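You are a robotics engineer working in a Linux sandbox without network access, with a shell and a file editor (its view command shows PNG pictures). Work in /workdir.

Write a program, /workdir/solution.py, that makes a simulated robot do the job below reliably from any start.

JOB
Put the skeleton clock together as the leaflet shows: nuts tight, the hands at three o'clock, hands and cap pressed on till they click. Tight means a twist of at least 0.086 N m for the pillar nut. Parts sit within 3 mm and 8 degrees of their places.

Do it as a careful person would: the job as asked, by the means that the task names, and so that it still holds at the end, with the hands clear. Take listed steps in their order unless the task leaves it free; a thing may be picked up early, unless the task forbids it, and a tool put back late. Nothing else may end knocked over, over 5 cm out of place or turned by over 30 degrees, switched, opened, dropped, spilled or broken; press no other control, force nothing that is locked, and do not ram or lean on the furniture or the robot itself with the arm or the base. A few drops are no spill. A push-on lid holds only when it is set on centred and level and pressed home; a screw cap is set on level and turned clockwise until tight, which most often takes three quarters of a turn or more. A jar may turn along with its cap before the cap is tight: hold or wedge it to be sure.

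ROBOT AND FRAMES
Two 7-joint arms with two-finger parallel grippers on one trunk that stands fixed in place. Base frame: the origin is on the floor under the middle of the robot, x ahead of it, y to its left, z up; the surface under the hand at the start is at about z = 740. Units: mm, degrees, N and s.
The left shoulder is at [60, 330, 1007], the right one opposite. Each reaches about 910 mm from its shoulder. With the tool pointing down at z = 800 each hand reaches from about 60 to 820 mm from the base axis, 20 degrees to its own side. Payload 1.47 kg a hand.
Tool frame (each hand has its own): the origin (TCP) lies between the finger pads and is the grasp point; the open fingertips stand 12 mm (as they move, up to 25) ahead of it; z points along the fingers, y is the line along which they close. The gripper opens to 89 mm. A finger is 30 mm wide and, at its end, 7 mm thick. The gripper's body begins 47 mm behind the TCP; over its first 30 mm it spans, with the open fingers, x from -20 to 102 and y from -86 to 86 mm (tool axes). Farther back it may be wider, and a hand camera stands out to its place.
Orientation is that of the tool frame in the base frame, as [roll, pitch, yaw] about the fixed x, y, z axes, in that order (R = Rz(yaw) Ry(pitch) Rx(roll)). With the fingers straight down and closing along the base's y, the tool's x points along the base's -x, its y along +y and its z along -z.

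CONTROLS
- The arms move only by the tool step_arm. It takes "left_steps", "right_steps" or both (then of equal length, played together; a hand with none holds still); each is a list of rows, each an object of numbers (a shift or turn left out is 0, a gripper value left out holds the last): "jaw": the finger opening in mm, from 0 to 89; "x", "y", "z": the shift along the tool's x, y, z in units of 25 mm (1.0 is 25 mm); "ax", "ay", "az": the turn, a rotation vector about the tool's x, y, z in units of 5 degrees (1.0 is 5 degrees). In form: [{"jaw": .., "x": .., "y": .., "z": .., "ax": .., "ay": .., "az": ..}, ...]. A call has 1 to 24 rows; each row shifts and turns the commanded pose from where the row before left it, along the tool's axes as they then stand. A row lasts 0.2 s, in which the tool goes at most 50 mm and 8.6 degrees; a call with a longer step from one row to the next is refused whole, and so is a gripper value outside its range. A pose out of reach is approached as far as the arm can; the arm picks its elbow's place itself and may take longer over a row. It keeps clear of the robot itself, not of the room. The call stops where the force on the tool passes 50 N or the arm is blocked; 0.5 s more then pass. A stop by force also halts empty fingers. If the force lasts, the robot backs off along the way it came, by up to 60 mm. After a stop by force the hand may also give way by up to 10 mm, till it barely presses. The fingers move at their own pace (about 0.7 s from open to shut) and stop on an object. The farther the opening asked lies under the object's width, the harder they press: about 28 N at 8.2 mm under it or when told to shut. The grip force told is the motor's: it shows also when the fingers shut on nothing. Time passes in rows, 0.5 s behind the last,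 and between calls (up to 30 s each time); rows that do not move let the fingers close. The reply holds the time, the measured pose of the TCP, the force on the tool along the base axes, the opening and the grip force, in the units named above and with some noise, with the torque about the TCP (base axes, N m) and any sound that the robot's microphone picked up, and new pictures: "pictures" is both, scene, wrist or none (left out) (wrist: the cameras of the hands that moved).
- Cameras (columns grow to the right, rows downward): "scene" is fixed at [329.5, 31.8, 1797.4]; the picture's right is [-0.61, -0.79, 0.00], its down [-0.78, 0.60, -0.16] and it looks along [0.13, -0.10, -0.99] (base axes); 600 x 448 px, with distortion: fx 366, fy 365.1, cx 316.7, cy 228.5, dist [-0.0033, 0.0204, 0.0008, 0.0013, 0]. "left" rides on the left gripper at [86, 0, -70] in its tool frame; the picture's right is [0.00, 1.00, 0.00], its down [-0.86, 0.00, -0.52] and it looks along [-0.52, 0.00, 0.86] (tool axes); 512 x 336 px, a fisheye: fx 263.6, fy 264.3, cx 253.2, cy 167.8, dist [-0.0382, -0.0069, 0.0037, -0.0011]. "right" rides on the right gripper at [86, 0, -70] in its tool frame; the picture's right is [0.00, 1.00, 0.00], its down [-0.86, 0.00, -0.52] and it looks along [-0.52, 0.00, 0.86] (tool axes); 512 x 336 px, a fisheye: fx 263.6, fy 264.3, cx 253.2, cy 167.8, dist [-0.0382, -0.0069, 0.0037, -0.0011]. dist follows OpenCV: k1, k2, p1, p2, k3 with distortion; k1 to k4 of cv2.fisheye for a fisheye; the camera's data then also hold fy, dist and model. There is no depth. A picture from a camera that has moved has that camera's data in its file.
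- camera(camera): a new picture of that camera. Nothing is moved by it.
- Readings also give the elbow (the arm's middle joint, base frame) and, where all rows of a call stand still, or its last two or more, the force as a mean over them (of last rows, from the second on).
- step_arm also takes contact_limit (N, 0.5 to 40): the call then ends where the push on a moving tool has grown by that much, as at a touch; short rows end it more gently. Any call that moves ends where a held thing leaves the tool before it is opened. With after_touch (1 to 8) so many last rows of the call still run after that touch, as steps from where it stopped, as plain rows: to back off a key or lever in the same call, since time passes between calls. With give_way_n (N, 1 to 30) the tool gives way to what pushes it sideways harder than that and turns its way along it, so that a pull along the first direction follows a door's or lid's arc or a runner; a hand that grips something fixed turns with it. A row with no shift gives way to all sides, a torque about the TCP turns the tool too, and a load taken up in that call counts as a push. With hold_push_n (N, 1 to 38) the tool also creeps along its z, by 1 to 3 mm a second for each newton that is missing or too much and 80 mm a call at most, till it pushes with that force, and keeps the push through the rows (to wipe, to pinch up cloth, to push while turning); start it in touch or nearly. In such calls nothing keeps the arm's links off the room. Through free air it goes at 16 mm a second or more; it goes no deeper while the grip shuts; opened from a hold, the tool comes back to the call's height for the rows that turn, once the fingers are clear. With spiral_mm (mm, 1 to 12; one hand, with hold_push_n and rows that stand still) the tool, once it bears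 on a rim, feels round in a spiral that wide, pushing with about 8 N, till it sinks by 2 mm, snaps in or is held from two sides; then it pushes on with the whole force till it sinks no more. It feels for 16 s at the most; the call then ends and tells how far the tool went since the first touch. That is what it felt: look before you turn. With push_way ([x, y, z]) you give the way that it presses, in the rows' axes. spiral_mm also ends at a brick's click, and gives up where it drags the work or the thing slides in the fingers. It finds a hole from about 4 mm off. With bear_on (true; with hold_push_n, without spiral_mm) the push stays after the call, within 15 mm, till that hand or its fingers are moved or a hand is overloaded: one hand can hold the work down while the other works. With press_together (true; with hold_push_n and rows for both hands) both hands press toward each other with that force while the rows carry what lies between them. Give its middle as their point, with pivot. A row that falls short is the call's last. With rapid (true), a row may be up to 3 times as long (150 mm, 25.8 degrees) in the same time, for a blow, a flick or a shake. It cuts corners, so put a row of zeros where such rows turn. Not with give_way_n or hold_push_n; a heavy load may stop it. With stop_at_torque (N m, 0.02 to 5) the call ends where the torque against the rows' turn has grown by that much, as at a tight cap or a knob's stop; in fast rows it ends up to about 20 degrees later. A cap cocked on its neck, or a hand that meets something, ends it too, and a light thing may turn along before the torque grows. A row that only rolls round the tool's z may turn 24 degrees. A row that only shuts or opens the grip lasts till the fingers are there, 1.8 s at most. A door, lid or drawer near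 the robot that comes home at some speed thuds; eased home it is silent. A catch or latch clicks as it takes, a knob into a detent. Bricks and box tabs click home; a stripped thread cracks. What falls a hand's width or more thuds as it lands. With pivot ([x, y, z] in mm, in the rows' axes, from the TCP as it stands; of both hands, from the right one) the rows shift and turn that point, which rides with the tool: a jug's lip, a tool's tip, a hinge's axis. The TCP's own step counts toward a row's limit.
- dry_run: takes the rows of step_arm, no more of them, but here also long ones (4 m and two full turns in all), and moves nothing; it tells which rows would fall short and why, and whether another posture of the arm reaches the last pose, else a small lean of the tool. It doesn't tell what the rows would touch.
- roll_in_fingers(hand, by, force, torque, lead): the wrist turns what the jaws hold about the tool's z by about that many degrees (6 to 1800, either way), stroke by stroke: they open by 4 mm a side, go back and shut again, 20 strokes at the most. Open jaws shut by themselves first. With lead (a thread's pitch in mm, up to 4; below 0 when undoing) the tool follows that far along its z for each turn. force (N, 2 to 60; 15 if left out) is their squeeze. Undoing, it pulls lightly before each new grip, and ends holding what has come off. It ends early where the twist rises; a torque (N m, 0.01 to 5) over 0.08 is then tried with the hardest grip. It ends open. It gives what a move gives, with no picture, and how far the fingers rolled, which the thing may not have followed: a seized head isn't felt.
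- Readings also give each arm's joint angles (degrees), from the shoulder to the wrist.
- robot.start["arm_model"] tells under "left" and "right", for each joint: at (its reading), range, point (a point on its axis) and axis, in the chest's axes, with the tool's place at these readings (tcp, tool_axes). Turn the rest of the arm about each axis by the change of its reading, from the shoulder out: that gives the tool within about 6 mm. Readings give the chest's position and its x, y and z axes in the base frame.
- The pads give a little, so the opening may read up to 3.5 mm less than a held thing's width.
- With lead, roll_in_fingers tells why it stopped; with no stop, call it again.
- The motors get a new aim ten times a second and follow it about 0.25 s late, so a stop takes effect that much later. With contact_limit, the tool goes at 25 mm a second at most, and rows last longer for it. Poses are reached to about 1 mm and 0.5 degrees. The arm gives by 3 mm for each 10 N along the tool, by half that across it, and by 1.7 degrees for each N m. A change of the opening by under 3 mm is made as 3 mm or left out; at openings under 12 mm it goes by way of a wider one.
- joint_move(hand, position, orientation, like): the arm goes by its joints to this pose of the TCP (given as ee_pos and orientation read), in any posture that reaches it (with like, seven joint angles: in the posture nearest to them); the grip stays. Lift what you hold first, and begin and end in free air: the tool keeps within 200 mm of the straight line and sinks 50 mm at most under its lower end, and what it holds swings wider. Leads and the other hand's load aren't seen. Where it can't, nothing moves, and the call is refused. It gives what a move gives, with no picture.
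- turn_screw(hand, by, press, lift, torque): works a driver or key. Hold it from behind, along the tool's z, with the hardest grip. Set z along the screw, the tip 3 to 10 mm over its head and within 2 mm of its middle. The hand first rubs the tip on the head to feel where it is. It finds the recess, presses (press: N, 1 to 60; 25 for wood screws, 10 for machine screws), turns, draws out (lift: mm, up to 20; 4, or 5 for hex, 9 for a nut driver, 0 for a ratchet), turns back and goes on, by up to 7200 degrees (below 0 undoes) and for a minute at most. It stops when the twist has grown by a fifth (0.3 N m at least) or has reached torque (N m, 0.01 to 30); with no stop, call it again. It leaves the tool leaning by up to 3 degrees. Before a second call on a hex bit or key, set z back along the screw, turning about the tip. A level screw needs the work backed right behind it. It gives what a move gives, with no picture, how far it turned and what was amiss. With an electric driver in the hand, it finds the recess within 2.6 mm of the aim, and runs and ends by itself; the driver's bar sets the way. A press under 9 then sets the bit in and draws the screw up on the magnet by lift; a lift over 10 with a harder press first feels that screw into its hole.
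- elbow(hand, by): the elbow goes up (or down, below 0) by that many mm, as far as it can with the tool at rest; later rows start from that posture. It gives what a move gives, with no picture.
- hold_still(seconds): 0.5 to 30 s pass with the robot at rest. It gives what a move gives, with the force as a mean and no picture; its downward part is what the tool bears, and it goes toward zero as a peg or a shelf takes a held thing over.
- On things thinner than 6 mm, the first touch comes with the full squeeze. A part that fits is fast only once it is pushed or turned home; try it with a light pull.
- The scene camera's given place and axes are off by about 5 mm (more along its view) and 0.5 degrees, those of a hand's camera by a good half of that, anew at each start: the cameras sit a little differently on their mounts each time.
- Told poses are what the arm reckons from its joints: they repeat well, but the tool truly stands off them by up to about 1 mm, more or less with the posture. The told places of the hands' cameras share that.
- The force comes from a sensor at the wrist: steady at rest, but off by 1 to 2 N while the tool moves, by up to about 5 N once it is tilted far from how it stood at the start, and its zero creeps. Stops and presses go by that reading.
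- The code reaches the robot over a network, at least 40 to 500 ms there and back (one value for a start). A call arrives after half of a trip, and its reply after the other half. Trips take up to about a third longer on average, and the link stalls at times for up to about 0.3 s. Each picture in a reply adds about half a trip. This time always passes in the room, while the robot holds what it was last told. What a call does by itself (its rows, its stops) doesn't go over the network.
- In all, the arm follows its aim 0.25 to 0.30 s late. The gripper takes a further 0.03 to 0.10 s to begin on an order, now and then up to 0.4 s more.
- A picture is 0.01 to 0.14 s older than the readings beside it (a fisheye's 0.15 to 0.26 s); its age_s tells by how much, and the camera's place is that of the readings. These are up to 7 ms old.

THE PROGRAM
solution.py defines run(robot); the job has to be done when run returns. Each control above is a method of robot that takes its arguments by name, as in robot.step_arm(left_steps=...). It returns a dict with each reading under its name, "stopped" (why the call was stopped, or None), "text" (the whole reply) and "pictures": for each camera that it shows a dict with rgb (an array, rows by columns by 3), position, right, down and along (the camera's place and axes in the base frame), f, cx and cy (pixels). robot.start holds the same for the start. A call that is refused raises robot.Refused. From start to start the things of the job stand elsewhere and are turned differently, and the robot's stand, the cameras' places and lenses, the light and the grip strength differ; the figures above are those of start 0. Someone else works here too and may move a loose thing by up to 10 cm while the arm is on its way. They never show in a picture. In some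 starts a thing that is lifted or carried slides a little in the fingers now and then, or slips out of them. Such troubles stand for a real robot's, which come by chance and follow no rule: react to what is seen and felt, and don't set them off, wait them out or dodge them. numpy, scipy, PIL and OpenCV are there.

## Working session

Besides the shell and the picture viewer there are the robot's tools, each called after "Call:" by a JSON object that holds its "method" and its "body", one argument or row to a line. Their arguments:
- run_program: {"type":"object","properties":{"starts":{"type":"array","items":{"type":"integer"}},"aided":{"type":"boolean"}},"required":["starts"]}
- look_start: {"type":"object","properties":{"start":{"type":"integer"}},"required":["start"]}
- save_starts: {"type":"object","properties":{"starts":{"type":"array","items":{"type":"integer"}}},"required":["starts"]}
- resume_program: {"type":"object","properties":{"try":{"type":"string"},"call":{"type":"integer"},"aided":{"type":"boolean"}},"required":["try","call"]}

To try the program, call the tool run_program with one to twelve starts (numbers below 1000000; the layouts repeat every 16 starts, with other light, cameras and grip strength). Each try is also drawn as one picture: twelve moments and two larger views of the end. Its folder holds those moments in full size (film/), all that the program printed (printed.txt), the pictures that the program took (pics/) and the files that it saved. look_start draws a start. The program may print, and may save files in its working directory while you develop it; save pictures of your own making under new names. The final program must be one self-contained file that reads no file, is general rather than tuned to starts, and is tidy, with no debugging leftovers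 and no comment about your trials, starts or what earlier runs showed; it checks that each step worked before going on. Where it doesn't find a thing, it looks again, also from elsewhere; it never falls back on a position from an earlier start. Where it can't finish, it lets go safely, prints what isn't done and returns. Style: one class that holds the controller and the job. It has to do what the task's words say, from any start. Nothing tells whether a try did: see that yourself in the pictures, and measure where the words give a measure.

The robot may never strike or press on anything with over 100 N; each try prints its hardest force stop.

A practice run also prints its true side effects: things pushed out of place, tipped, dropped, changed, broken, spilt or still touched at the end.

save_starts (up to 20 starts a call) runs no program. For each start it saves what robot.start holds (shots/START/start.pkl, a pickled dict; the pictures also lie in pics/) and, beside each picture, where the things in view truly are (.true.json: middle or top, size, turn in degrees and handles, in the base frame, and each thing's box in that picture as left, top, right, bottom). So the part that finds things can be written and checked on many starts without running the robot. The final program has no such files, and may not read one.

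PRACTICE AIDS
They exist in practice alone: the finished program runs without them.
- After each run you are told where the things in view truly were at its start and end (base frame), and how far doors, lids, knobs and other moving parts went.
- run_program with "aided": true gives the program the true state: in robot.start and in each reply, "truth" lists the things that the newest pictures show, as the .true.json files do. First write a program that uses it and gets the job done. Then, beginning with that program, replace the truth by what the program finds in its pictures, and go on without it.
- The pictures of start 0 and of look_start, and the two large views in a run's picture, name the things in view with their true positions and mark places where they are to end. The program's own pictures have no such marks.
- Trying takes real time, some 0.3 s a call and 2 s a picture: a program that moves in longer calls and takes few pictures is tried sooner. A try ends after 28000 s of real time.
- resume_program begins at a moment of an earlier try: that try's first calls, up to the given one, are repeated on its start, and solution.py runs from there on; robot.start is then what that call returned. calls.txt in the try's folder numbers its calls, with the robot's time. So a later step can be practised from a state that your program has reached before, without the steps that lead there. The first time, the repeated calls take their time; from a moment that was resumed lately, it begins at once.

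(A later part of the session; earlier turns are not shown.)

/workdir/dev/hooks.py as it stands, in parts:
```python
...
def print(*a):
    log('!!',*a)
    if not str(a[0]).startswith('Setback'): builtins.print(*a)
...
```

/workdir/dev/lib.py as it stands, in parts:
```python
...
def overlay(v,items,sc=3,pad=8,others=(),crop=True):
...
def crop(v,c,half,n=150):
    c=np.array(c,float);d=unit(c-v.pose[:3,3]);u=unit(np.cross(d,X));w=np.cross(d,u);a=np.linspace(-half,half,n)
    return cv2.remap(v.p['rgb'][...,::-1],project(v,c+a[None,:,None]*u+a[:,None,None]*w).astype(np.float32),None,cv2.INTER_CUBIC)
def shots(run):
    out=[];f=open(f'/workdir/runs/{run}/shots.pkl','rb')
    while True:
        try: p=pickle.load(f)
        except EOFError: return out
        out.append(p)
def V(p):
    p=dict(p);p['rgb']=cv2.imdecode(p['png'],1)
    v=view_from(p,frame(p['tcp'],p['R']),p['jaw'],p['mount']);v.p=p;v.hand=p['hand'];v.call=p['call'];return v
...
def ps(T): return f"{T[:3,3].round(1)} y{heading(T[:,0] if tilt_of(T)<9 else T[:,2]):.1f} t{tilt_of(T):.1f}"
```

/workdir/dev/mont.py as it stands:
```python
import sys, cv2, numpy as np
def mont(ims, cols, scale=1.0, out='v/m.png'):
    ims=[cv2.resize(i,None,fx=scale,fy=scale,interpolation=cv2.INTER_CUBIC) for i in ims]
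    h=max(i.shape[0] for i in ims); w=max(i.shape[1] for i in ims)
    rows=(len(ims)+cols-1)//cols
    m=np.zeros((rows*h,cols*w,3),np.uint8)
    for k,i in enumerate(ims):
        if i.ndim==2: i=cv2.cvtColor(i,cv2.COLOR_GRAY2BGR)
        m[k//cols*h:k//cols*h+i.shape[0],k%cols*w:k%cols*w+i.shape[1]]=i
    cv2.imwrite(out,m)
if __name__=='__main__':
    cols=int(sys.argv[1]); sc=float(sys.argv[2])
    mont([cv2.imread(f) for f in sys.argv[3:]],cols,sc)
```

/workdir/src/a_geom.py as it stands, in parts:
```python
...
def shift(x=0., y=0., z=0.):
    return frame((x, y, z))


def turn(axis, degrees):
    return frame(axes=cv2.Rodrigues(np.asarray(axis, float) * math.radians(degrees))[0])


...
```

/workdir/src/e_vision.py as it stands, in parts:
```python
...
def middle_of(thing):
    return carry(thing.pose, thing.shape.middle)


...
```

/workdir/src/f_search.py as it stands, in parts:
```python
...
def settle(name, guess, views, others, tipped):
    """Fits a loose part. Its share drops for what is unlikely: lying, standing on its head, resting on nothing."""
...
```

```bash
cd /workdir; cat dev/lib.py; cat dev/ed.py; grep -n "pillar nut" -A12 runs/019_start26/log.txt | sed -n 1,220p | cut -c1-190
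```

```text
import glob,pickle,sys,time,json
sys.path.insert(0,'/workdir/dev')
for f in sorted(glob.glob('/workdir/src/[a-g]_*.py')): exec(compile(open(f).read(),f,'exec'))
from mont import mont
np.set_printoptions(precision=2,suppress=True,linewidth=170)
def oldviews(path,tag=None,hand=None):
    out=[]
    for p in pickle.load(open(path,'rb')):
        if p['hand']=='scene' or (tag and p['tag']!=tag) or (hand and p['hand']!=hand): continue
        v=view_from(p,frame(p['tcp'],p['R']),p['jaw'],np.eye(4)); v.p=p; v.hand=p['hand']; out.append(v)
    return out
def overlay(v,items,sc=3,pad=8,others=(),crop=True):
    im=cv2.resize(v.p['rgb'][...,::-1],None,fx=sc,fy=sc,interpolation=cv2.INTER_CUBIC);U=[]
    for shape,pose in items:
        P,u,n,L=expected_edges(v,shape,pose,others)
        if not len(u): continue
        off,w=nearest_edges(v,u,n,1);U.append(u)
        for a,ww in zip((u+.5)*sc-.5,w): cv2.circle(im,tuple(a.round().astype(int)),1 if sc>2 else 0,(0,255,0) if ww>.3 else (0,0,255),-1)
    if crop and U:
        u=np.vstack(U);lo=np.maximum((u.min(0)-pad)*sc,0).astype(int);hi=((u.max(0)+pad)*sc).astype(int);im=im[lo[1]:hi[1],lo[0]:hi[0]]
    return im[::-1,::-1].copy()
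def fitto(im,w,h):
    s=min(w/im.shape[1],h/im.shape[0]);return cv2.resize(im,None,fx=s,fy=s,interpolation=cv2.INTER_AREA if s<1 else cv2.INTER_CUBIC)
def true_pose(t):
    sh=CLOCK if t['name']=='clock back' else SHAPES[t['name']]
    R=turn(Z,t['yaw']);p=np.array(t['centre'])-R[:3,:3]@sh.middle
    if not t['tilt']: p[2]=t['foot_top_z'][0]
    return frame(p,R[:3,:3])
STARTS=[0,1,4,5,6,7,8,9,10,12,13,15]
def load(s):
    A=oldviews(f'/workdir/runs/010_start{s}/shots.pkl');T={}
    for h in SIDE:
        V=[v for v in A if v.hand==h and v.p['tag']=='clock'];t=[t for v in V for t in v.p['truth'] if t['name']=='clock back'][0]
        pose,m=calibrate([Record(shape=CLOCK,pose=true_pose(t))],V,np.eye(4),(6,4,3,2,2,1.4,1.4,1,1))
        W=[v for v in A if v.hand==h and v.p['tag'] in('clock','survey') and np.linalg.norm(v.told[:3,3]-pose[0][:3,3])<360];pose,m=calibrate([Record(shape=CLOCK,pose=true_pose(t))],W,m,(2,1.4,1,1))
        for v in A:
            if v.hand==h: v.pose=v.told@m
    for v in A:
        v.tag=v.p['tag']
        for t in v.p['truth']: T[(t['name'],)+tuple(np.round(np.array(t['centre'])/1))]=t
    L=[]
    for t in T.values():
        if not any(u['name']==t['name'] and np.linalg.norm(np.subtract(u['centre'],t['centre']))<5 for u in L): L.append(t)
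    return A,L
def cached(s):
    import os
    f=f'/tmp/c{s}.pkl'
    if not os.path.exists(f):
        A,L=load(s)
        for v in A: v.image=None
        pickle.dump((A,L),open(f,'wb'))
    A,L=pickle.load(open(f,'rb'))
    for v in A: v.image=contrast_of(v.p['rgb'])
    return A,L
def crop(v,c,half,n=150):
    c=np.array(c,float);d=unit(c-v.pose[:3,3]);u=unit(np.cross(d,X));w=np.cross(d,u);a=np.linspace(-half,half,n)
    return cv2.remap(v.p['rgb'][...,::-1],project(v,c+a[None,:,None]*u+a[:,None,None]*w).astype(np.float32),None,cv2.INTER_CUBIC)
def shots(run):
    out=[];f=open(f'/workdir/runs/{run}/shots.pkl','rb')
    while True:
        try: p=pickle.load(f)
        except EOFError: return out
        out.append(p)
def V(p):
    p=dict(p);p['rgb']=cv2.imdecode(p['png'],1)
    v=view_from(p,frame(p['tcp'],p['R']),p['jaw'],p['mount']);v.p=p;v.hand=p['hand'];v.call=p['call'];return v
def views_at(run,a,b): return [V(p) for p in shots(run) if a<=p['call']<=b]
def world(run,call):
    f=open(f'/workdir/runs/{run}/states.pkl','rb');best=None
    while True:
        try: c,d=pickle.load(f)
        except EOFError: break
        if c<=call: best=d
    w=Record(**best);S={**SHAPES,'peg board':PEG_BOARD,'rack':RACK,'leaflet':LEAFLET,'clock':CLOCK}
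    w.things=[w.clock,*w.fixtures.values(),*w.parts]
    for p in w.things+w.barred: p.shape=S[p.name]
    for st in STEPS[:len(STEPS)-len(w.steps_left)]: w.clock.shape=joined(w.clock.shape,SHAPES[st.name],st.seat[:3,3])
    return w
def ps(T): return f"{T[:3,3].round(1)} y{heading(T[:,0] if tilt_of(T)<9 else T[:,2]):.1f} t{tilt_of(T):.1f}"
def sub(f,a,b):
    f=f if '/' in f else __import__('glob').glob(f'/workdir/src/{f}_*.py')[0]
    s=open(f).read(); assert s.count(a)==1,(f,a,s.count(a)); open(f,'w').write(s.replace(a,b))
def method(name,new,f='/workdir/src/h_job.py',ind='    '):
    import re
    s=open(f).read();m=re.search(rf'^{ind}def {name}\(.*?(?=^{ind}def |^{ind}# ---|^def |^@|\Z)',s,re.S|re.M);assert m,name
    tail='\n' if ind else '\n\n'
    open(f,'w').write(s[:m.start()]+(new.strip('\n')+'\n'+tail if new.strip() else '')+s[m.end():])
def func(f,name,new): method(name,new,__import__('glob').glob(f'/workdir/src/{f}_*.py')[0],'')
18:     pillar nut [ 489.8 -116.5  740. ] y-0.1 t0.0 s0.78 (err [-0. -1. -1.] y168.0 t0) 
19-     small wheel [539.  -89.  748.5] y0.0 t0.0 s0.71 (err [-0.  0.  0.] y-63.0 t0) 
20-     minute hand [785.6  99.2 740.1] y-3.9 t0.0 s0.63 (err [1. 0. 0.] y-3.0 t0) 
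21-     blued anchor [ 812.2 -191.8  739.9] y-78.1 t0.0 s0.65 (err [0. 2. 0.] y-78.0 t0) 
22-     spring barrel [ 712.5 -224.8  740.1] y-0.4 t0.1 s0.55 (err [ 0.  0. -0.] y87.0 t0) 
23-     hour hand [451.8  48.1 740. ] y-15.6 t0.0 s0.65 (err [ 1. -0.  0.] y-15.0 t0) 
24-     copper wheel [543.4 -29.3 748.4] y-0.0 t0.0 s0.55 (err [ 0. -0.  1.] y-106.0 t0) 
25:     pillar nut [606.2 -25.2 748.5] y-0.1 t0.0 s0.68 (err [ 0. -0.  1.] y-7.0 t0) 
26:     pillar nut [609.5  40.3 749.8] y-87.1 t71.4 s0.54 (err [-0. -2.  2.] y1.0 t90) 
27-     centre cap [ 565.4 -148.7  740. ] y-0.0 t0.0 s0.48 (err [ 0.  2. -1.] y-5.0 t90) 
28-     missing []
29-== spring barrel [c72 t136 cpu34]
30-  examine spring barrel [ 712.5 -224.8  740.1] y-0.4 t0.1 s0.55 (err [ 0.  0. -0.] y87.0 t0)
31-   -> right spring barrel [ 712.6 -224.9  739.6] y-0.4 t0.0 s0.46 (err [ 1.  0. -1.] y87.0 t0) [c78 t173 cpu37] J[0, 46, 12, 73, -6, 62, -77] side -23 ez 1176
32-  grasp spring barrel right w 12.0 jaw 28.0 tilt 0 roll -3 cost 0.7
33-    grasp c80 [ 0.7  0.4 -0. ] [-0.   0.   0.2] s0.43 L505
34-   held 11.6 [ 0.3  0.7 -0.1] [-0.1  0.4  0.3]
35-  place [ 397.5 -205.2  740.1] y22.9 t0.2 tool tilt 0 roll 10
36-== spring barrel [c90 t202 cpu38]
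37-  examine spring barrel [ 398.1 -204.3  740. ] y23.0 t0.0 s0.46 (err [ 0.  1. -0.] y110.0 t0)
38-   -> right spring barrel [ 397.8 -204.9  739.7] y-1.1 t0.0 s0.53 (err [-0.  0. -1.] y110.0 t0) [c96 t214 cpu41] J[7, -9, 15, 150, -1, 38, 82] side 12 ez 1304
--
162:== pillar nut [c354 t760 cpu73]
163:  examine pillar nut [ 489.8 -116.5  740. ] y-0.1 t0.0 s0.78 (err [-0. -1. -1.] y168.0 t0)
164:   -> left pillar nut [ 490.  -116.4  740. ] y-148.1 t0.0 s0.81 (err [ 0. -0. -0.] y168.0 t0) [c361 t774 cpu74] J[8, 50, 52, 87, -40, 62, -58] side 115 ez 1169
165:  grasp pillar nut left w 20 jaw 36 tilt 0 roll 3 cost 0.0
166-    grasp c363 [-0.1  0.1 -0. ] [0.  0.  0.1] s0.82 L182
167-   held 19.2 [ 0.2 -0.1 -0.1] [ 1.4  0.6 -0.6]
168-    line_up c370 [-0.7 -0.2 -0. ] [-0.2  1.4  0. ] s0.72 L187
169-    clock [622.1 158.4 740.2] y-86.7 t0.1 0.51 [([622.0, 158.0], -87.0)]
170-    slide to 3.0: 7.4 [-0.3 -0.4] [ 0.8  0.4 -0.7]
171-    slide to 3.0: 4.5 [ 0.2 -0.4] [ 2.2  0.1 -0.8]
172-    slide to -1.5: 4.5 [ 0.1 -0.4] [ 1.4 -0.1  0.1]
173-    clock [621.9 158.4 740.1] y-86.3 t0.2 0.51 [([622.0, 158.0], -87.0)]
174-    confirm c381 skew 0.0 [ 0.2 -0.5  5. ]
175-    slide to 3.0: 2.9 [-0.3  1. ] [ 1.1  0.5 -0.6]
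176-    rolled 1100.0 7 [688.  162.2 833.4] y163.1 t179.2 [-0.06, 0.15, 0.0]
177-    stop [c386 t953 cpu75] the twist at the wrist rose to the torque asked for [ 1.3  0.7 -0.7]
--
184:  DONE pillar nut [689.5 162.7 805.5] y-86.2 t0.2 s0.81 (err [ 1. -0.  2.] y-153.0 t0) [c398 t982 cpu75]
185:== pillar nut [c398 t982 cpu75]
186:  examine pillar nut [606.9 -24.9 748.3] y-0.0 t0.0 s0.74 (err [1. 0. 1.] y-7.0 t0)
187:   -> left pillar nut [606.5 -24.9 748.3] y-31.7 t0.0 s0.66 (err [1. 0. 1.] y-7.0 t0) [c405 t998 cpu77] J[13, 46, 27, 77, -19, 61, -71] side 54 ez 1175
188:  grasp pillar nut left w 20 jaw 36 tilt 0 roll 1 cost 0.0
189-    grasp c407 [-0.  -0.2 -0. ] [-0. -0. -0.] s0.64 L139
190-   held 19.6 [0.3 0.5 0.7] [ 1.5  0.7 -0.8]
191-    line_up c414 [ 0.5  1.3 -0. ] [ 0.8 -0.2  0. ] s0.67 L209
192-    clock [622.7 159.5 740.2] y-86.6 t0.1 0.54 [([622.0, 159.0], -87.0)]
193-    slide to 3.0: 4.8 [-0.3  0.3] [ 1.2  0.7 -0.9]
194-    slide to -1.5: 4.8 [-0.1  0.3] [ 1.2  0.8 -0.6]
195-    clock [622.6 159.4 740.1] y-86.6 t0.1 0.55 [([622.0, 159.0], -87.0)]
196-    confirm c421 skew 0.0 [-0.1 -0.4  5.3]
197-    slide to 3.0: 2.5 [-0.5 -0.1] [ 1.3  0.8 -0.9]
198-    rolled 1010.0 7 [597.6 101.1 831.7] y148.1 t179.9 [-0.1, 0.19, -0.01]
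199-    rolled 1080.0 7 [597.3 100.8 831. ] y148.0 t179.4 [-0.01, 0.19, -0.01]
200-    stop [c428 t1183 cpu78] the twist at the wrist rose to the torque asked for [ 1.2  0.5 -0.8]
--
205:  DONE pillar nut [597.9 100.  805.8] y-86.4 t0.1 s0.66 (err [-0. -1.  2.] y-85.0 t0) [c438 t1201 cpu78]
206:== pillar nut [c438 t1201 cpu78]
207:  examine pillar nut [610.1  41.3 750.4] y-86.1 t78.7 s0.41 (err [ 0. -1.  1.] y1.0 t90)
208:   -> left pillar nut [609.8  42.9 749.8] y-87.6 t89.5 s0.50 (err [ 0.  0. -0.] y1.0 t90) [c445 t1214 cpu79] J[36, 28, -8, 107, 0, 33, 81] side -14 ez 1241
209:  grasp pillar nut left w 20.0 jaw 28.0 tilt 30 roll -51 cost 14.5
210-    grasp c448 [-1.1 -0.4  0.1] [0.  0.  5.9] s0.50 L161
211-   held 19.2 [-0.1 -0.3 -0.5] [ 1.6  0.5 -0.5]
212-  place [421.2 -53.  750.4] y-59.6 t28.1 tool tilt 32 roll -18
213:== pillar nut [c458 t1245 cpu82]
214:  examine pillar nut [420.7 -53.3 740. ] y-60.0 t0.0 s0.50 (err [ 5. -3.  1.] y-8.0 t180)
215-    joints relax [c459 t1248 cpu82] J[-85, 15, 128, 145, -8, 14, -13] side 62 ez 1298
216:   -> left pillar nut [416.7 -49.3 740.1] y148.4 t0.0 s0.80 (err [1. 1. 1.] y-8.0 t180) [c466 t1265 cpu83] J[60, 21, -13, 115, 2, 44, 80] side -20 ez 1261
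217:  grasp pillar nut left w 20 jaw 36 tilt 0 roll 0 cost 0.0
218-    grasp c468 [ 0.1 -0.2 -0. ] [ 0.   0.  -0.1] s0.84 L184
219-   held 19.2 [-1.6 -0.5 -0.2] [ 1.5  0.  -0.5]
220-    line_up c475 [-0.2  0.8  0.3] [ 1.2  0.6 -0. ] s0.67 L181
221-    clock [622.9 158.4 740.1] y-86.6 t0.1 0.51 [([622.0, 158.0], -87.0)]
222-    slide to 3.0: 2.8 [-0.4  0.1] [ 1.5  0.2 -0.6]
223-    slide to -1.5: 0.2 [0.2 0.2] [0.2 0.7 3.3]
224-    clock [622.9 158.2 740. ] y-86.5 t0.1 0.56 [([622.0, 158.0], -87.0)]
225-    confirm c482 skew 0.0 [ 0.5 -0.3  0.4]
226-    slide to 3.0: 3.1 [-0.1 -0.4] [ 1.7  0.6 -0.1]
227-    rolled 1050.0 7 [590.3 212.3 835. ] y153.2 t179.1 [-0.05, 0.23, 0.0]
228-    rolled 1080.0 7 [591.  213.3 835.3] y152.9 t179.1 [-0.01, 0.21, 0.0]
229-    rolled 1080.0 7 [590.  213.4 833.9] y152.3 t179.7 [-0.04, 0.27, 0.0]
```

```bash
cd /workdir/dev; export OMP_NUM_THREADS=1; cat mont.py; cat > t_nut.py <<'E'
from lib import *
S=shots('019_start26')
rows=[]
for a,b,c in ((355,364,(490,-116.4,746)),(399,408,(606.5,-24.9,754)),(439,449,(609.8,38,750)),(459,469,(416.7,-49.3,746))):
    Vs=[V(p) for p in S if a<=p['call']<=b]
    rows.append(np.hstack([crop(v,c,18,260) for v in Vs[:4]]))
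cv2.imwrite('/workdir/v/nut1.png',np.vstack(rows))
E
python t_nut.py
```

```text
import sys, cv2, numpy as np
def mont(ims, cols, scale=1.0, out='v/m.png'):
    ims=[cv2.resize(i,None,fx=scale,fy=scale,interpolation=cv2.INTER_CUBIC) for i in ims]
    h=max(i.shape[0] for i in ims); w=max(i.shape[1] for i in ims)
    rows=(len(ims)+cols-1)//cols
    m=np.zeros((rows*h,cols*w,3),np.uint8)
    for k,i in enumerate(ims):
        if i.ndim==2: i=cv2.cvtColor(i,cv2.COLOR_GRAY2BGR)
        m[k//cols*h:k//cols*h+i.shape[0],k%cols*w:k%cols*w+i.shape[1]]=i
    cv2.imwrite(out,m)
if __name__=='__main__':
    cols=int(sys.argv[1]); sc=float(sys.argv[2])
    mont([cv2.imread(f) for f in sys.argv[3:]],cols,sc)
```

View /workdir/v/nut1.png

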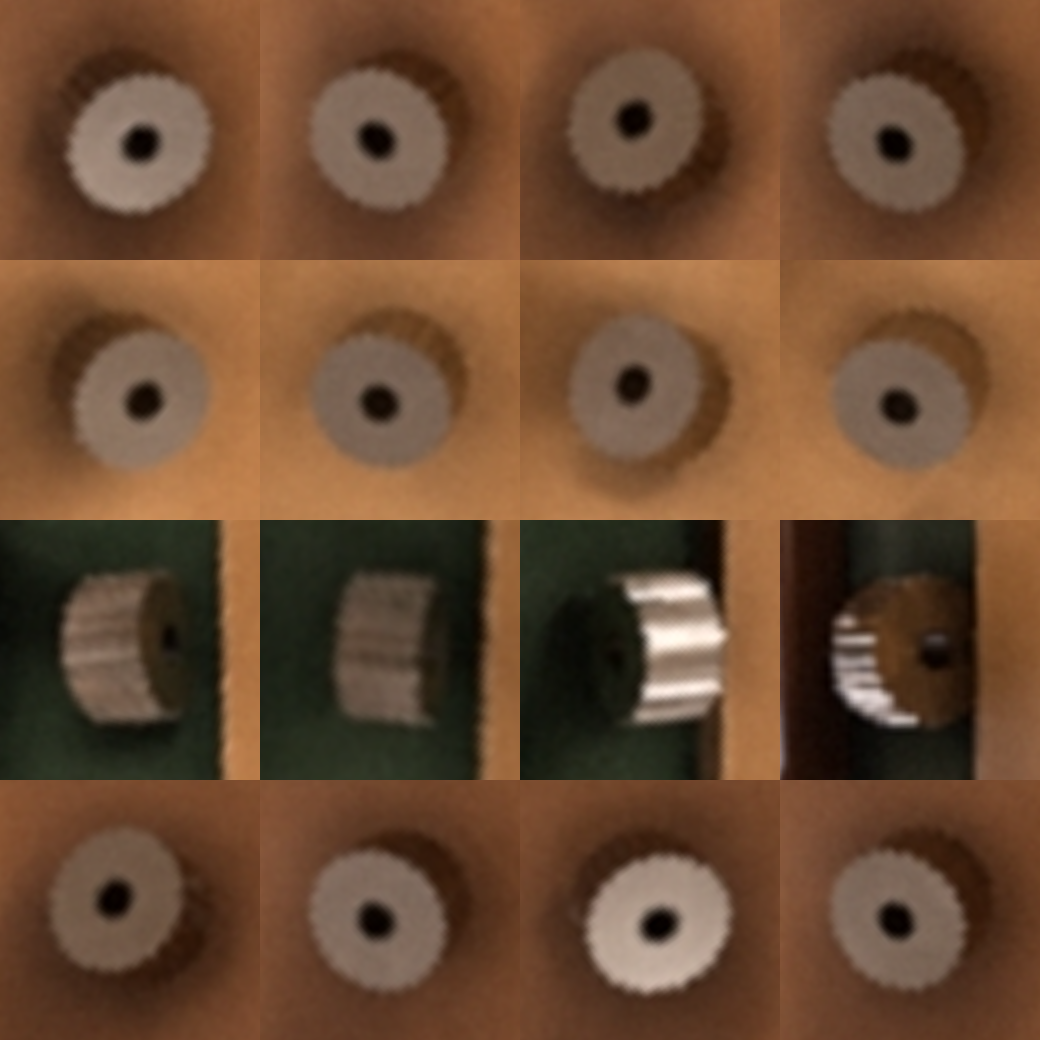

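```bash
cd /workdir; sed -n 1,45p runs/019_start21/log.txt | cut -c1-330; echo; grep -n "Setback" -B8 -A3 runs/019_start21/log.txt | sed -n 14,80p | cut -c1-220
```

```text
    joints get_ready [c0 t0 cpu0] J[38, -20, -16, 123, -5, 76, -155] side 29 ez 1300
    joints get_ready [c1 t4 cpu0] J[80, -36, -44, 117, -24, 90, -139] side -141 ez 1267
    joints park [c27 t43 cpu1] J[22, -49, -16, 149, -12, 79, 14] side -83 ez 1236
calib left [ 0.3 -0.3 -3. ] [-0.55, 0.15, 0.1] [690.   50.9 739. ] y-89.5 t0.4 [c56 t94 cpu11]
    joints park [c57 t100 cpu11] J[-133, 58, 148, 148, -27, 86, 31] side 185 ez 1199
calib right [ 0.4 -0.8 -3. ] [-0.11, 0.21, -0.03] [690.2  50.1 739.2] y-89.7 t0.3 [c70 t127 cpu12]
stock [c70 t127 cpu34] 
     clock [690.2  50.1 739.2] y-89.7 t0.3 s0.51 
     peg board [ 713.6 -151.4  740.3] y0.6 t0.2 s0.71 
     rack [683.  271.4 740. ] y9.2 t0.1 s0.56 
     leaflet [904.4  49.8 740. ] y179.9 t61.0 s1.00 
     enamel dial [616.2 260.3 752. ] y-80.7 t0.0 s0.54 (err [0. 0. 0.] y-81.0 t0) 
     front plate [758.2 284.  752. ] y-80.7 t0.0 s0.63 (err [-0.  1.  0.] y-81.0 t0) 
     escape wheel [525.8 -38.3 739.9] y-0.2 t0.0 s0.67 (err [-0. -0.  0.] y144.0 t0) 
     spring barrel [840.4 129.6 740. ] y-0.2 t0.1 s0.60 (err [ 0.  1. -0.] y123.0 t0) 
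     great wheel [840.  -80.  748.2] y-0.3 t0.0 s0.60 (err [ 1. -1.  1.] y-72.0 t0) 
     minute hand [849.  -13.5 739.9] y14.9 t0.0 s0.66 (err [0. 0. 0.] y15.0 t0) 
     hour wheel [ 846.8 -292.2  740. ] y-0.4 t0.0 s0.63 (err [-0. -1.  0.] y-172.0 t0) 
     pillar nut [ 661.4 -300.1  740.1] y0.0 t0.0 s0.76 (err [-1. -1. -0.] y114.0 t0) 
     blued anchor [ 481.  -234.1  739.8] y169.2 t0.0 s0.65 (err [ 1. -1.  0.] y168.0 t0) 
     copper wheel [ 478.4 -118.8  739.8] y-0.3 t0.0 s0.55 (err [0. 0. 0.] y7.0 t0) 
     hour hand [615.4 -75.9 748.2] y-21.4 t0.0 s0.64 (err [-0. -0.  0.] y-21.0 t0) 
     pillar nut [ 651.2 -160.8  748.2] y-0.1 t0.0 s0.71 (err [ 0. -1.  1.] y-91.0 t0) 
     small wheel [ 775.3 -324.   740.1] y-0.2 t0.0 s0.59 (err [ 0. -1. -0.] y165.0 t0) 
     centre cap [ 700.1 -311.3  740. ] y0.1 t0.0 s0.59 (err [-0. -1. -1.] y144.0 t0) 
     pillar nut [701.6 -53.  749. ] y-88.2 t86.4 s0.53 (err [-0. -0. -1.] y3.0 t90) 
     missing []
  grasp clock left w 4.6 jaw 20.6 tilt 0 roll -21 cost 0.6
    joints park [c71 t155 cpu35] J[34, -53, -25, 149, -20, 82, 22] side -133 ez 1223
    grasp c74 [0.2 0.7 0.3] [-0.  -0.2 -0.3] s0.49 L2199
   held 4.7 [-0.2 -0.7 -0.4] [1.2 1.  0.2]
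!! Setback: the arm fell short of its goal
  recover [c83 t176 cpu35] [647.4  66.2 823.9] y-45.3 t179.4 4.7 J[16, 44, 12, 79, -9, 59, -16] side 25 ez 1184 ["left joints allow a turn about the tool's z of: [180.0, -210.0]"]
  clock [648.9  65.  739.5] y-89.4 t0.2 0.47 [c99 t202 cpu37]
== spring barrel [c99 t202 cpu37]
  examine spring barrel [840.4 129.6 740. ] y-0.2 t0.1 s0.60 (err [ 0.  1. -0.] y123.0 t0)
   -> left spring barrel [839.9 129.7 739.9] y0.3 t0.1 s0.60 (err [-0.  1. -1.] y123.0 t0) [c105 t213 cpu39] J[22, 63, -14, 50, 11, 50, 78] side -18 ez 1096
  grasp spring barrel left w 12.0 jaw 28.0 tilt 24 roll 5 cost 2.5
    grasp c107 [ 0.2 -0.2 -0.1] [-0.1 -0.   1. ] s0.60 L525
   held 12.1 [-0.  -0.3 -0.6] [ 0.1 -0.3  0.4]
  place [443.6 123.6 740.1] y-19.5 t0.2 tool tilt 24 roll -2
== spring barrel [c117 t241 cpu41]
  examine spring barrel [444.2 123.7 740. ] y-19.6 t0.0 s0.60 (err [ 0. -0. -0.] y103.0 t0)
    joints relax [c118 t243 cpu41] J[13, -25, 15, 153, 15, 28, -13] side -32 ez 1294
   -> left spring barrel [444.1 124.4 739.9] y-35.8 t0.0 s0.49 (err [ 0.  0. -1.] y103.0 t0) [c125 t257 cpu44] J[34, 5, -5, 135, -4, 40, 84] side -2 ez 1294

273-    clock [649.6  65.4 739.7] y-89.5 t0.1 0.42 [([649.0, 65.0], -89.0)]
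274-    confirm c594 skew 0.5 [-0.2  0.  -0.5]
275-  DONE enamel dial [649.6  65.3 819.2] y-89.1 t0.3 s0.58 (err [ 1.  0. -0.] y-89.0 t0) [c595 t1590 cpu85]
276-== hour hand [c595 t1590 cpu85]
277-  examine hour hand [615.3 -75.8 747.9] y-21.9 t0.1 s0.62 (err [-1. -1.  0.] y-21.0 t0)
278-   -> left hour hand [615.5 -74.6 747.6] y-21.9 t0.1 s0.67 (err [-0.  1. -0.] y-21.0 t0) [c602 t1602 cpu88] J[35, 55, 3, 57, -6, 68, 83] side 5 ez 1132
279-  grasp hour hand left w 13.4 jaw 29.4 tilt 0 roll 29 cost 0.0
280-    grasp c605 [ 0.1 -0.1 -0. ] [0.  0.  0.5] s0.65 L255
281:!! Setback: the fingers did not get hold of the hour hand
282-  recover [c608 t1617 cpu88] [615.3 -74.7 810.1] y-6.3 t179.7 29.2 J[30, 55, 11, 60, -10, 66, 34] side 20 ez 1131 ["left joints allow a turn about the tool's z of: [220.0, -160.0]"]
283-== hour hand [c608 t1617 cpu88]
284-  examine hour hand [615.6 -74.7 747.5] y-21.4 t0.1 s0.67 (err [-0.  1. -0.] y-21.0 t0)
--
360-  examine centre cap [ 469.2 -176.8  740. ] y31.3 t0.0 s0.56 (err [ 1. -1. -1.] y175.0 t0)
361-   -> right centre cap [ 468.5 -176.7  739.7] y0.0 t0.0 s0.56 (err [ 0. -1. -1.] y175.0 t0) [c745 t1872 cpu102] J[-4, 8, 26, 135, -10, 39, 89] side -17 ez 1291
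362-  grasp centre cap left w 13.6 jaw 29.6 tilt 0 roll 6 cost 0.0
363-    joints park [c746 t1876 cpu102] J[-3, -47, 2, 149, 2, 77, -2] side 11 ez 1246
364-    grasp c749 [ 0.4  0.8 -0. ] [0. 0. 0.] s0.70 L104
365-   held 14.0 [0.1 0.2 0.3] [-0.8 -0.3  0.7]
366-    heard thud
367-    stop [c755 t1893 cpu102] stopped in row 5 (left hand): the held thing left the tool; the commanded pose is now the measured one [-0.1 -0.2  0.4]
368:!! Setback: the centre cap slipped out of the fingers
369-  recover [c755 t1893 cpu102] [554.6 -60.1 909.3] y-37.6 t179.8 0.0 J[22, 36, 22, 79, -14, 68, 8] side 39 ez 1215 ["left joints allow a turn about the tool's z of: [200.0, -180.0]", 'heard: thud', 'stopped in row 5 (
370-== centre cap [c756 t1894 cpu102]
371-  examine centre cap [554.7 -60.1 740. ] y7.4 t0.0 s0.56 (err [-55.  -5.  -1.] y172.0 t90)
```

```bash
cd /workdir; grep -n "== escape" -A70 runs/019_start22/log.txt | grep -v "^[0-9]*-     " | cut -c1-200 | head -70
```

```text
85:== escape wheel [c196 t413 cpu82]
86-  examine escape wheel [ 693.  -131.4  748.3] y-0.3 t0.0 s0.54 (err [-0. -1.  1.] y-84.0 t0)
87-    joints park [c198 t417 cpu82] J[-23, -49, 16, 149, 13, 79, -14] side -85 ez 1237
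88-   -> right escape wheel [ 693.1 -130.8  748. ] y-35.8 t0.0 s0.54 (err [ 0. -1.  0.] y-84.0 t0) [c205 t431 cpu84] J[35, 48, -25, 72, 17, 64, 72] side 48 ez 1170
89-  grasp escape wheel right w 12.0 jaw 28.0 tilt 0 roll -3 cost 2.0
90-    grasp c207 [ 0.4 -0.   0. ] [-0.   0.  -0.3] s0.54 L346
91-   held 12.1 [ 0.2  0.2 -0.9] [0.4 0.1 0.4]
92-  place [ 447.8 -180.5  740. ] y-19.7 t0.1 tool tilt 0 roll 9
93:== escape wheel [c217 t456 cpu86]
94-  examine escape wheel [ 447.6 -180.   740. ] y-19.7 t0.0 s0.54 (err [ 0. -1.  1.] y-68.0 t0)
95-   -> right escape wheel [ 447.2 -180.1  739.8] y-19.5 t0.0 s0.59 (err [ 0. -1.  0.] y-68.0 t0) [c223 t468 cpu88] J[24, 1, -2, 139, -5, 39, 85] side -1 ez 1299
96-  grasp escape wheel left w 12 jaw 28 tilt 0 roll 3 cost 0.0
97-    joints park [c224 t472 cpu88] J[26, -51, -19, 150, -15, 79, 16] side -101 ez 1231
98-    grasp c227 [0.4 0.7 0. ] [-0. -0.  0.] s0.01 L356
99-!! Setback: the escape wheel has moved
100-  recover [c227 t478 cpu88] [ 446.5 -180.2  839.5] y-49.4 t179.7 37.6 J[35, 44, 26, 80, -20, 62, 14] side 52 ez 1186 ["left joints allow a turn about the tool's z of: [200.0, -180.0]"]
101:== escape wheel [c227 t478 cpu88]
102-  examine escape wheel [ 447.2 -180.1  739.8] y-19.5 t0.0 s0.59 (err [-61. -49.   2.] y-40.0 t132)
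103-   -> left None [c233 t489 cpu93] J[23, 48, 41, 80, -30, 63, -65] side 85 ez 1174
104-  examine escape wheel [ 498.4 -138.3  770.3] y38.4 t133.7 s0.36 (err [ 1.  1. -0.] y-40.0 t132)
105-   -> left escape wheel [ 497.4 -138.6  769.9] y38.4 t133.5 s0.37 (err [ 1.  1. -1.] y-40.0 t132) [c239 t504 cpu96] J[41, 41, 7, 80, -9, 59, 86] side 16 ez 1194
106-  grasp escape wheel left w 12.0 jaw 28.0 tilt 38 roll 71 cost 20.5
107-    grasp c241 [-0.3 -2.   0. ] [-0.   0.   1.2] s0.36 L476
108-   held 12.1 [-0.4 -0.2  0.6] [0.  0.  1.8]
109-  place [ 441.9 -170.6  755.3] y-59.7 t36.0 tool tilt 60 roll -12
110-!! Setback: the robot refused step_arm: row 1 steps farther than a row can; nothing moved
111-  recover [c246 t521 cpu99] [ 508.6 -131.6  830.1] y-140.4 t142.5 12.1 J[20, 54, 22, 68, 19, 72, 67] side 37 ez 1141 ["left joints allow a turn about the tool's z of: [270.0, -120.0]"]
112-  place [ 441.9 -170.6  755.3] y-59.7 t36.0 tool tilt 60 roll -12
113-!! Setback: the robot refused step_arm: row 1 steps farther than a row can; nothing moved
114-  place [ 441.9 -170.6  755.3] y-59.7 t36.0 tool tilt 60 roll -12
115-!! Setback: the robot refused step_arm: row 1 steps farther than a row can; nothing moved
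116-  place [ 441.9 -170.6  755.3] y-59.7 t36.0 tool tilt 60 roll -12
117-!! Setback: the robot refused step_arm: row 1 steps farther than a row can; nothing moved
118:== escape wheel [c251 t534 cpu100]
119-  examine escape wheel [ 498.2 -140.2  771. ] y39.6 t133.5 s0.37 (err [ 1. -3.  1.] y-34.0 t131)
120-   -> left escape wheel [ 496.  -134.9  769.6] y31.4 t132.2 s0.35 (err [ 0.  1. -0.] y-34.0 t131) [c258 t545 cpu102] J[18, 48, 40, 78, -29, 63, -65] side 81 ez 1171
121-  grasp escape wheel left w 31.2 jaw 47.2 tilt 36 roll 64 cost 19.9
122-    grasp c260 [-0.3 -1.4 -0. ] [-0.   0.   1.8] s0.32 L451
123-   held 30.8 [-0.   0.  -1.1] [ 0.4 -0.5  0.9]
124-  place [ 417.  -170.6  744.5] y-60.1 t35.8 tool tilt 60 roll -9
125:== escape wheel [c270 t575 cpu104]
126-  examine escape wheel [ 416.8 -170.8  740. ] y-55.9 t0.0 s0.35 (err [-10.  13.   7.] y-165.0 t69)
127-    joints relax [c271 t577 cpu104] J[7, 16, 46, 144, 0, -35, -13] side 52 ez 1278
128-   -> left None [c278 t593 cpu108] J[64, 36, -11, 90, 4, 55, 78] side -21 ez 1215
129-    joints park [c295 t620 cpu108] J[0, -47, 0, 150, 0, 77, 0] side -2 ez 1245
130-stock [c320 t653 cpu132] 
148-  examine escape wheel [ 415.3 -167.9  748.3] y-56.9 t75.5 s0.35 (err [-1.  0.  0.] y-165.0 t69)
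149-   -> right None [c326 t688 cpu137] J[27, -2, -6, 144, 4, 38, -84] side -0 ez 1301
150-    joints park [c351 t729 cpu138] J[33, -52, -24, 149, -19, 81, 21] side -129 ez 1224
151-stock [c368 t753 cpu152] 
169-  examine escape wheel [ 416.1 -169.2  746.7] y-57.4 t73.2 s0.35 (err [-1. -1. -1.] y-165.0 t69)
170-   -> left None [c374 t781 cpu157] J[12, 61, 65, 81, -53, 72, -54] side 139 ez 1131
171-    joints relax [c377 t791 cpu157] J[-84, 31, 123, 135, -28, 66, 55] side 133 ez 1273
172-    joints park [c393 t817 cpu157] J[-24, -49, 17, 149, 13, 79, -15] side -89 ez 1236
173-stock [c418 t850 cpu172] 
190-  examine escape wheel [589.7  20.6 740. ] y0.0 t0.0 s1.00 (err [163. 205.   6.] y-165.0 t69)
191-   -> right None [c424 t876 cpu182] J[17, 41, 22, 83, -13, 58, -73] side -43 ez 1196
192-  examine escape wheel [ 845.7 -131.4  740. ] y0.0 t0.0 s1.00 (err [419.  53.   6.] y-165.0 t69)
193-   -> right None [c430 t897 cpu186] J[26, 57, -19, 64, 17, 36, 74] side 35 ez 1125
194-  examine escape wheel [ 433.7 -183.4  740. ] y0.0 t0.0 s1.00 (err [7. 1. 6.] y-165.0 t69)
195-   -> right None [c436 t912 cpu190] J[51, -2, -31, 142, 4, 39, -84] side -4 ez 1301
```

```bash
cd /workdir/dev; export OMP_NUM_THREADS=1; cat > t_esc.py <<'E'
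from lib import *
S=shots('019_start22')
rows=[]
for a,b,c,g in ((234,241,(486,-149,757),shift(497.4,-138.6,769.9)@turn(Z,38.4+180)@turn(Y,-133.5)),(271,279,(426,-184,753),shift(415.3,-167.9,746.5)@turn(Z,-57)@turn(Y,70)),(321,327,(426,-184,753),shift(415.3,-167.9,746.5)@turn(Z,-57)@turn(Y,70))):
    Vs=[V(p) for p in S if a<=p['call']<=b][:3]
    if a==234: g=shift(497.4,-138.6,769.9)@turn(Z,38.4)@turn(Y,133.5)
    r=settle('escape wheel',g,Vs,[],True);print(ps(r.pose),r.share,r.length)
    c=middle_of(r)
    rows.append(np.hstack([crop(v,c,30,260) for v in Vs]+[cv2.resize(overlay(v,[(r.shape,r.pose)],5),(260,260)) for v in Vs]))
cv2.imwrite('/workdir/v/esc1.png',np.vstack(rows))
E
python t_esc.py
```

```text
[ 497.6 -138.8  770. ] y38.9 t133.5 0.36592476143195796 1407.9371784807086
[ 414.9 -168.1  747.3] y-55.9 t72.1 0.29489396519769395 1117.4951143479366
[ 414.6 -169.1  746.8] y-54.7 t70.4 0.288066651662788 1160.5914781314953
```

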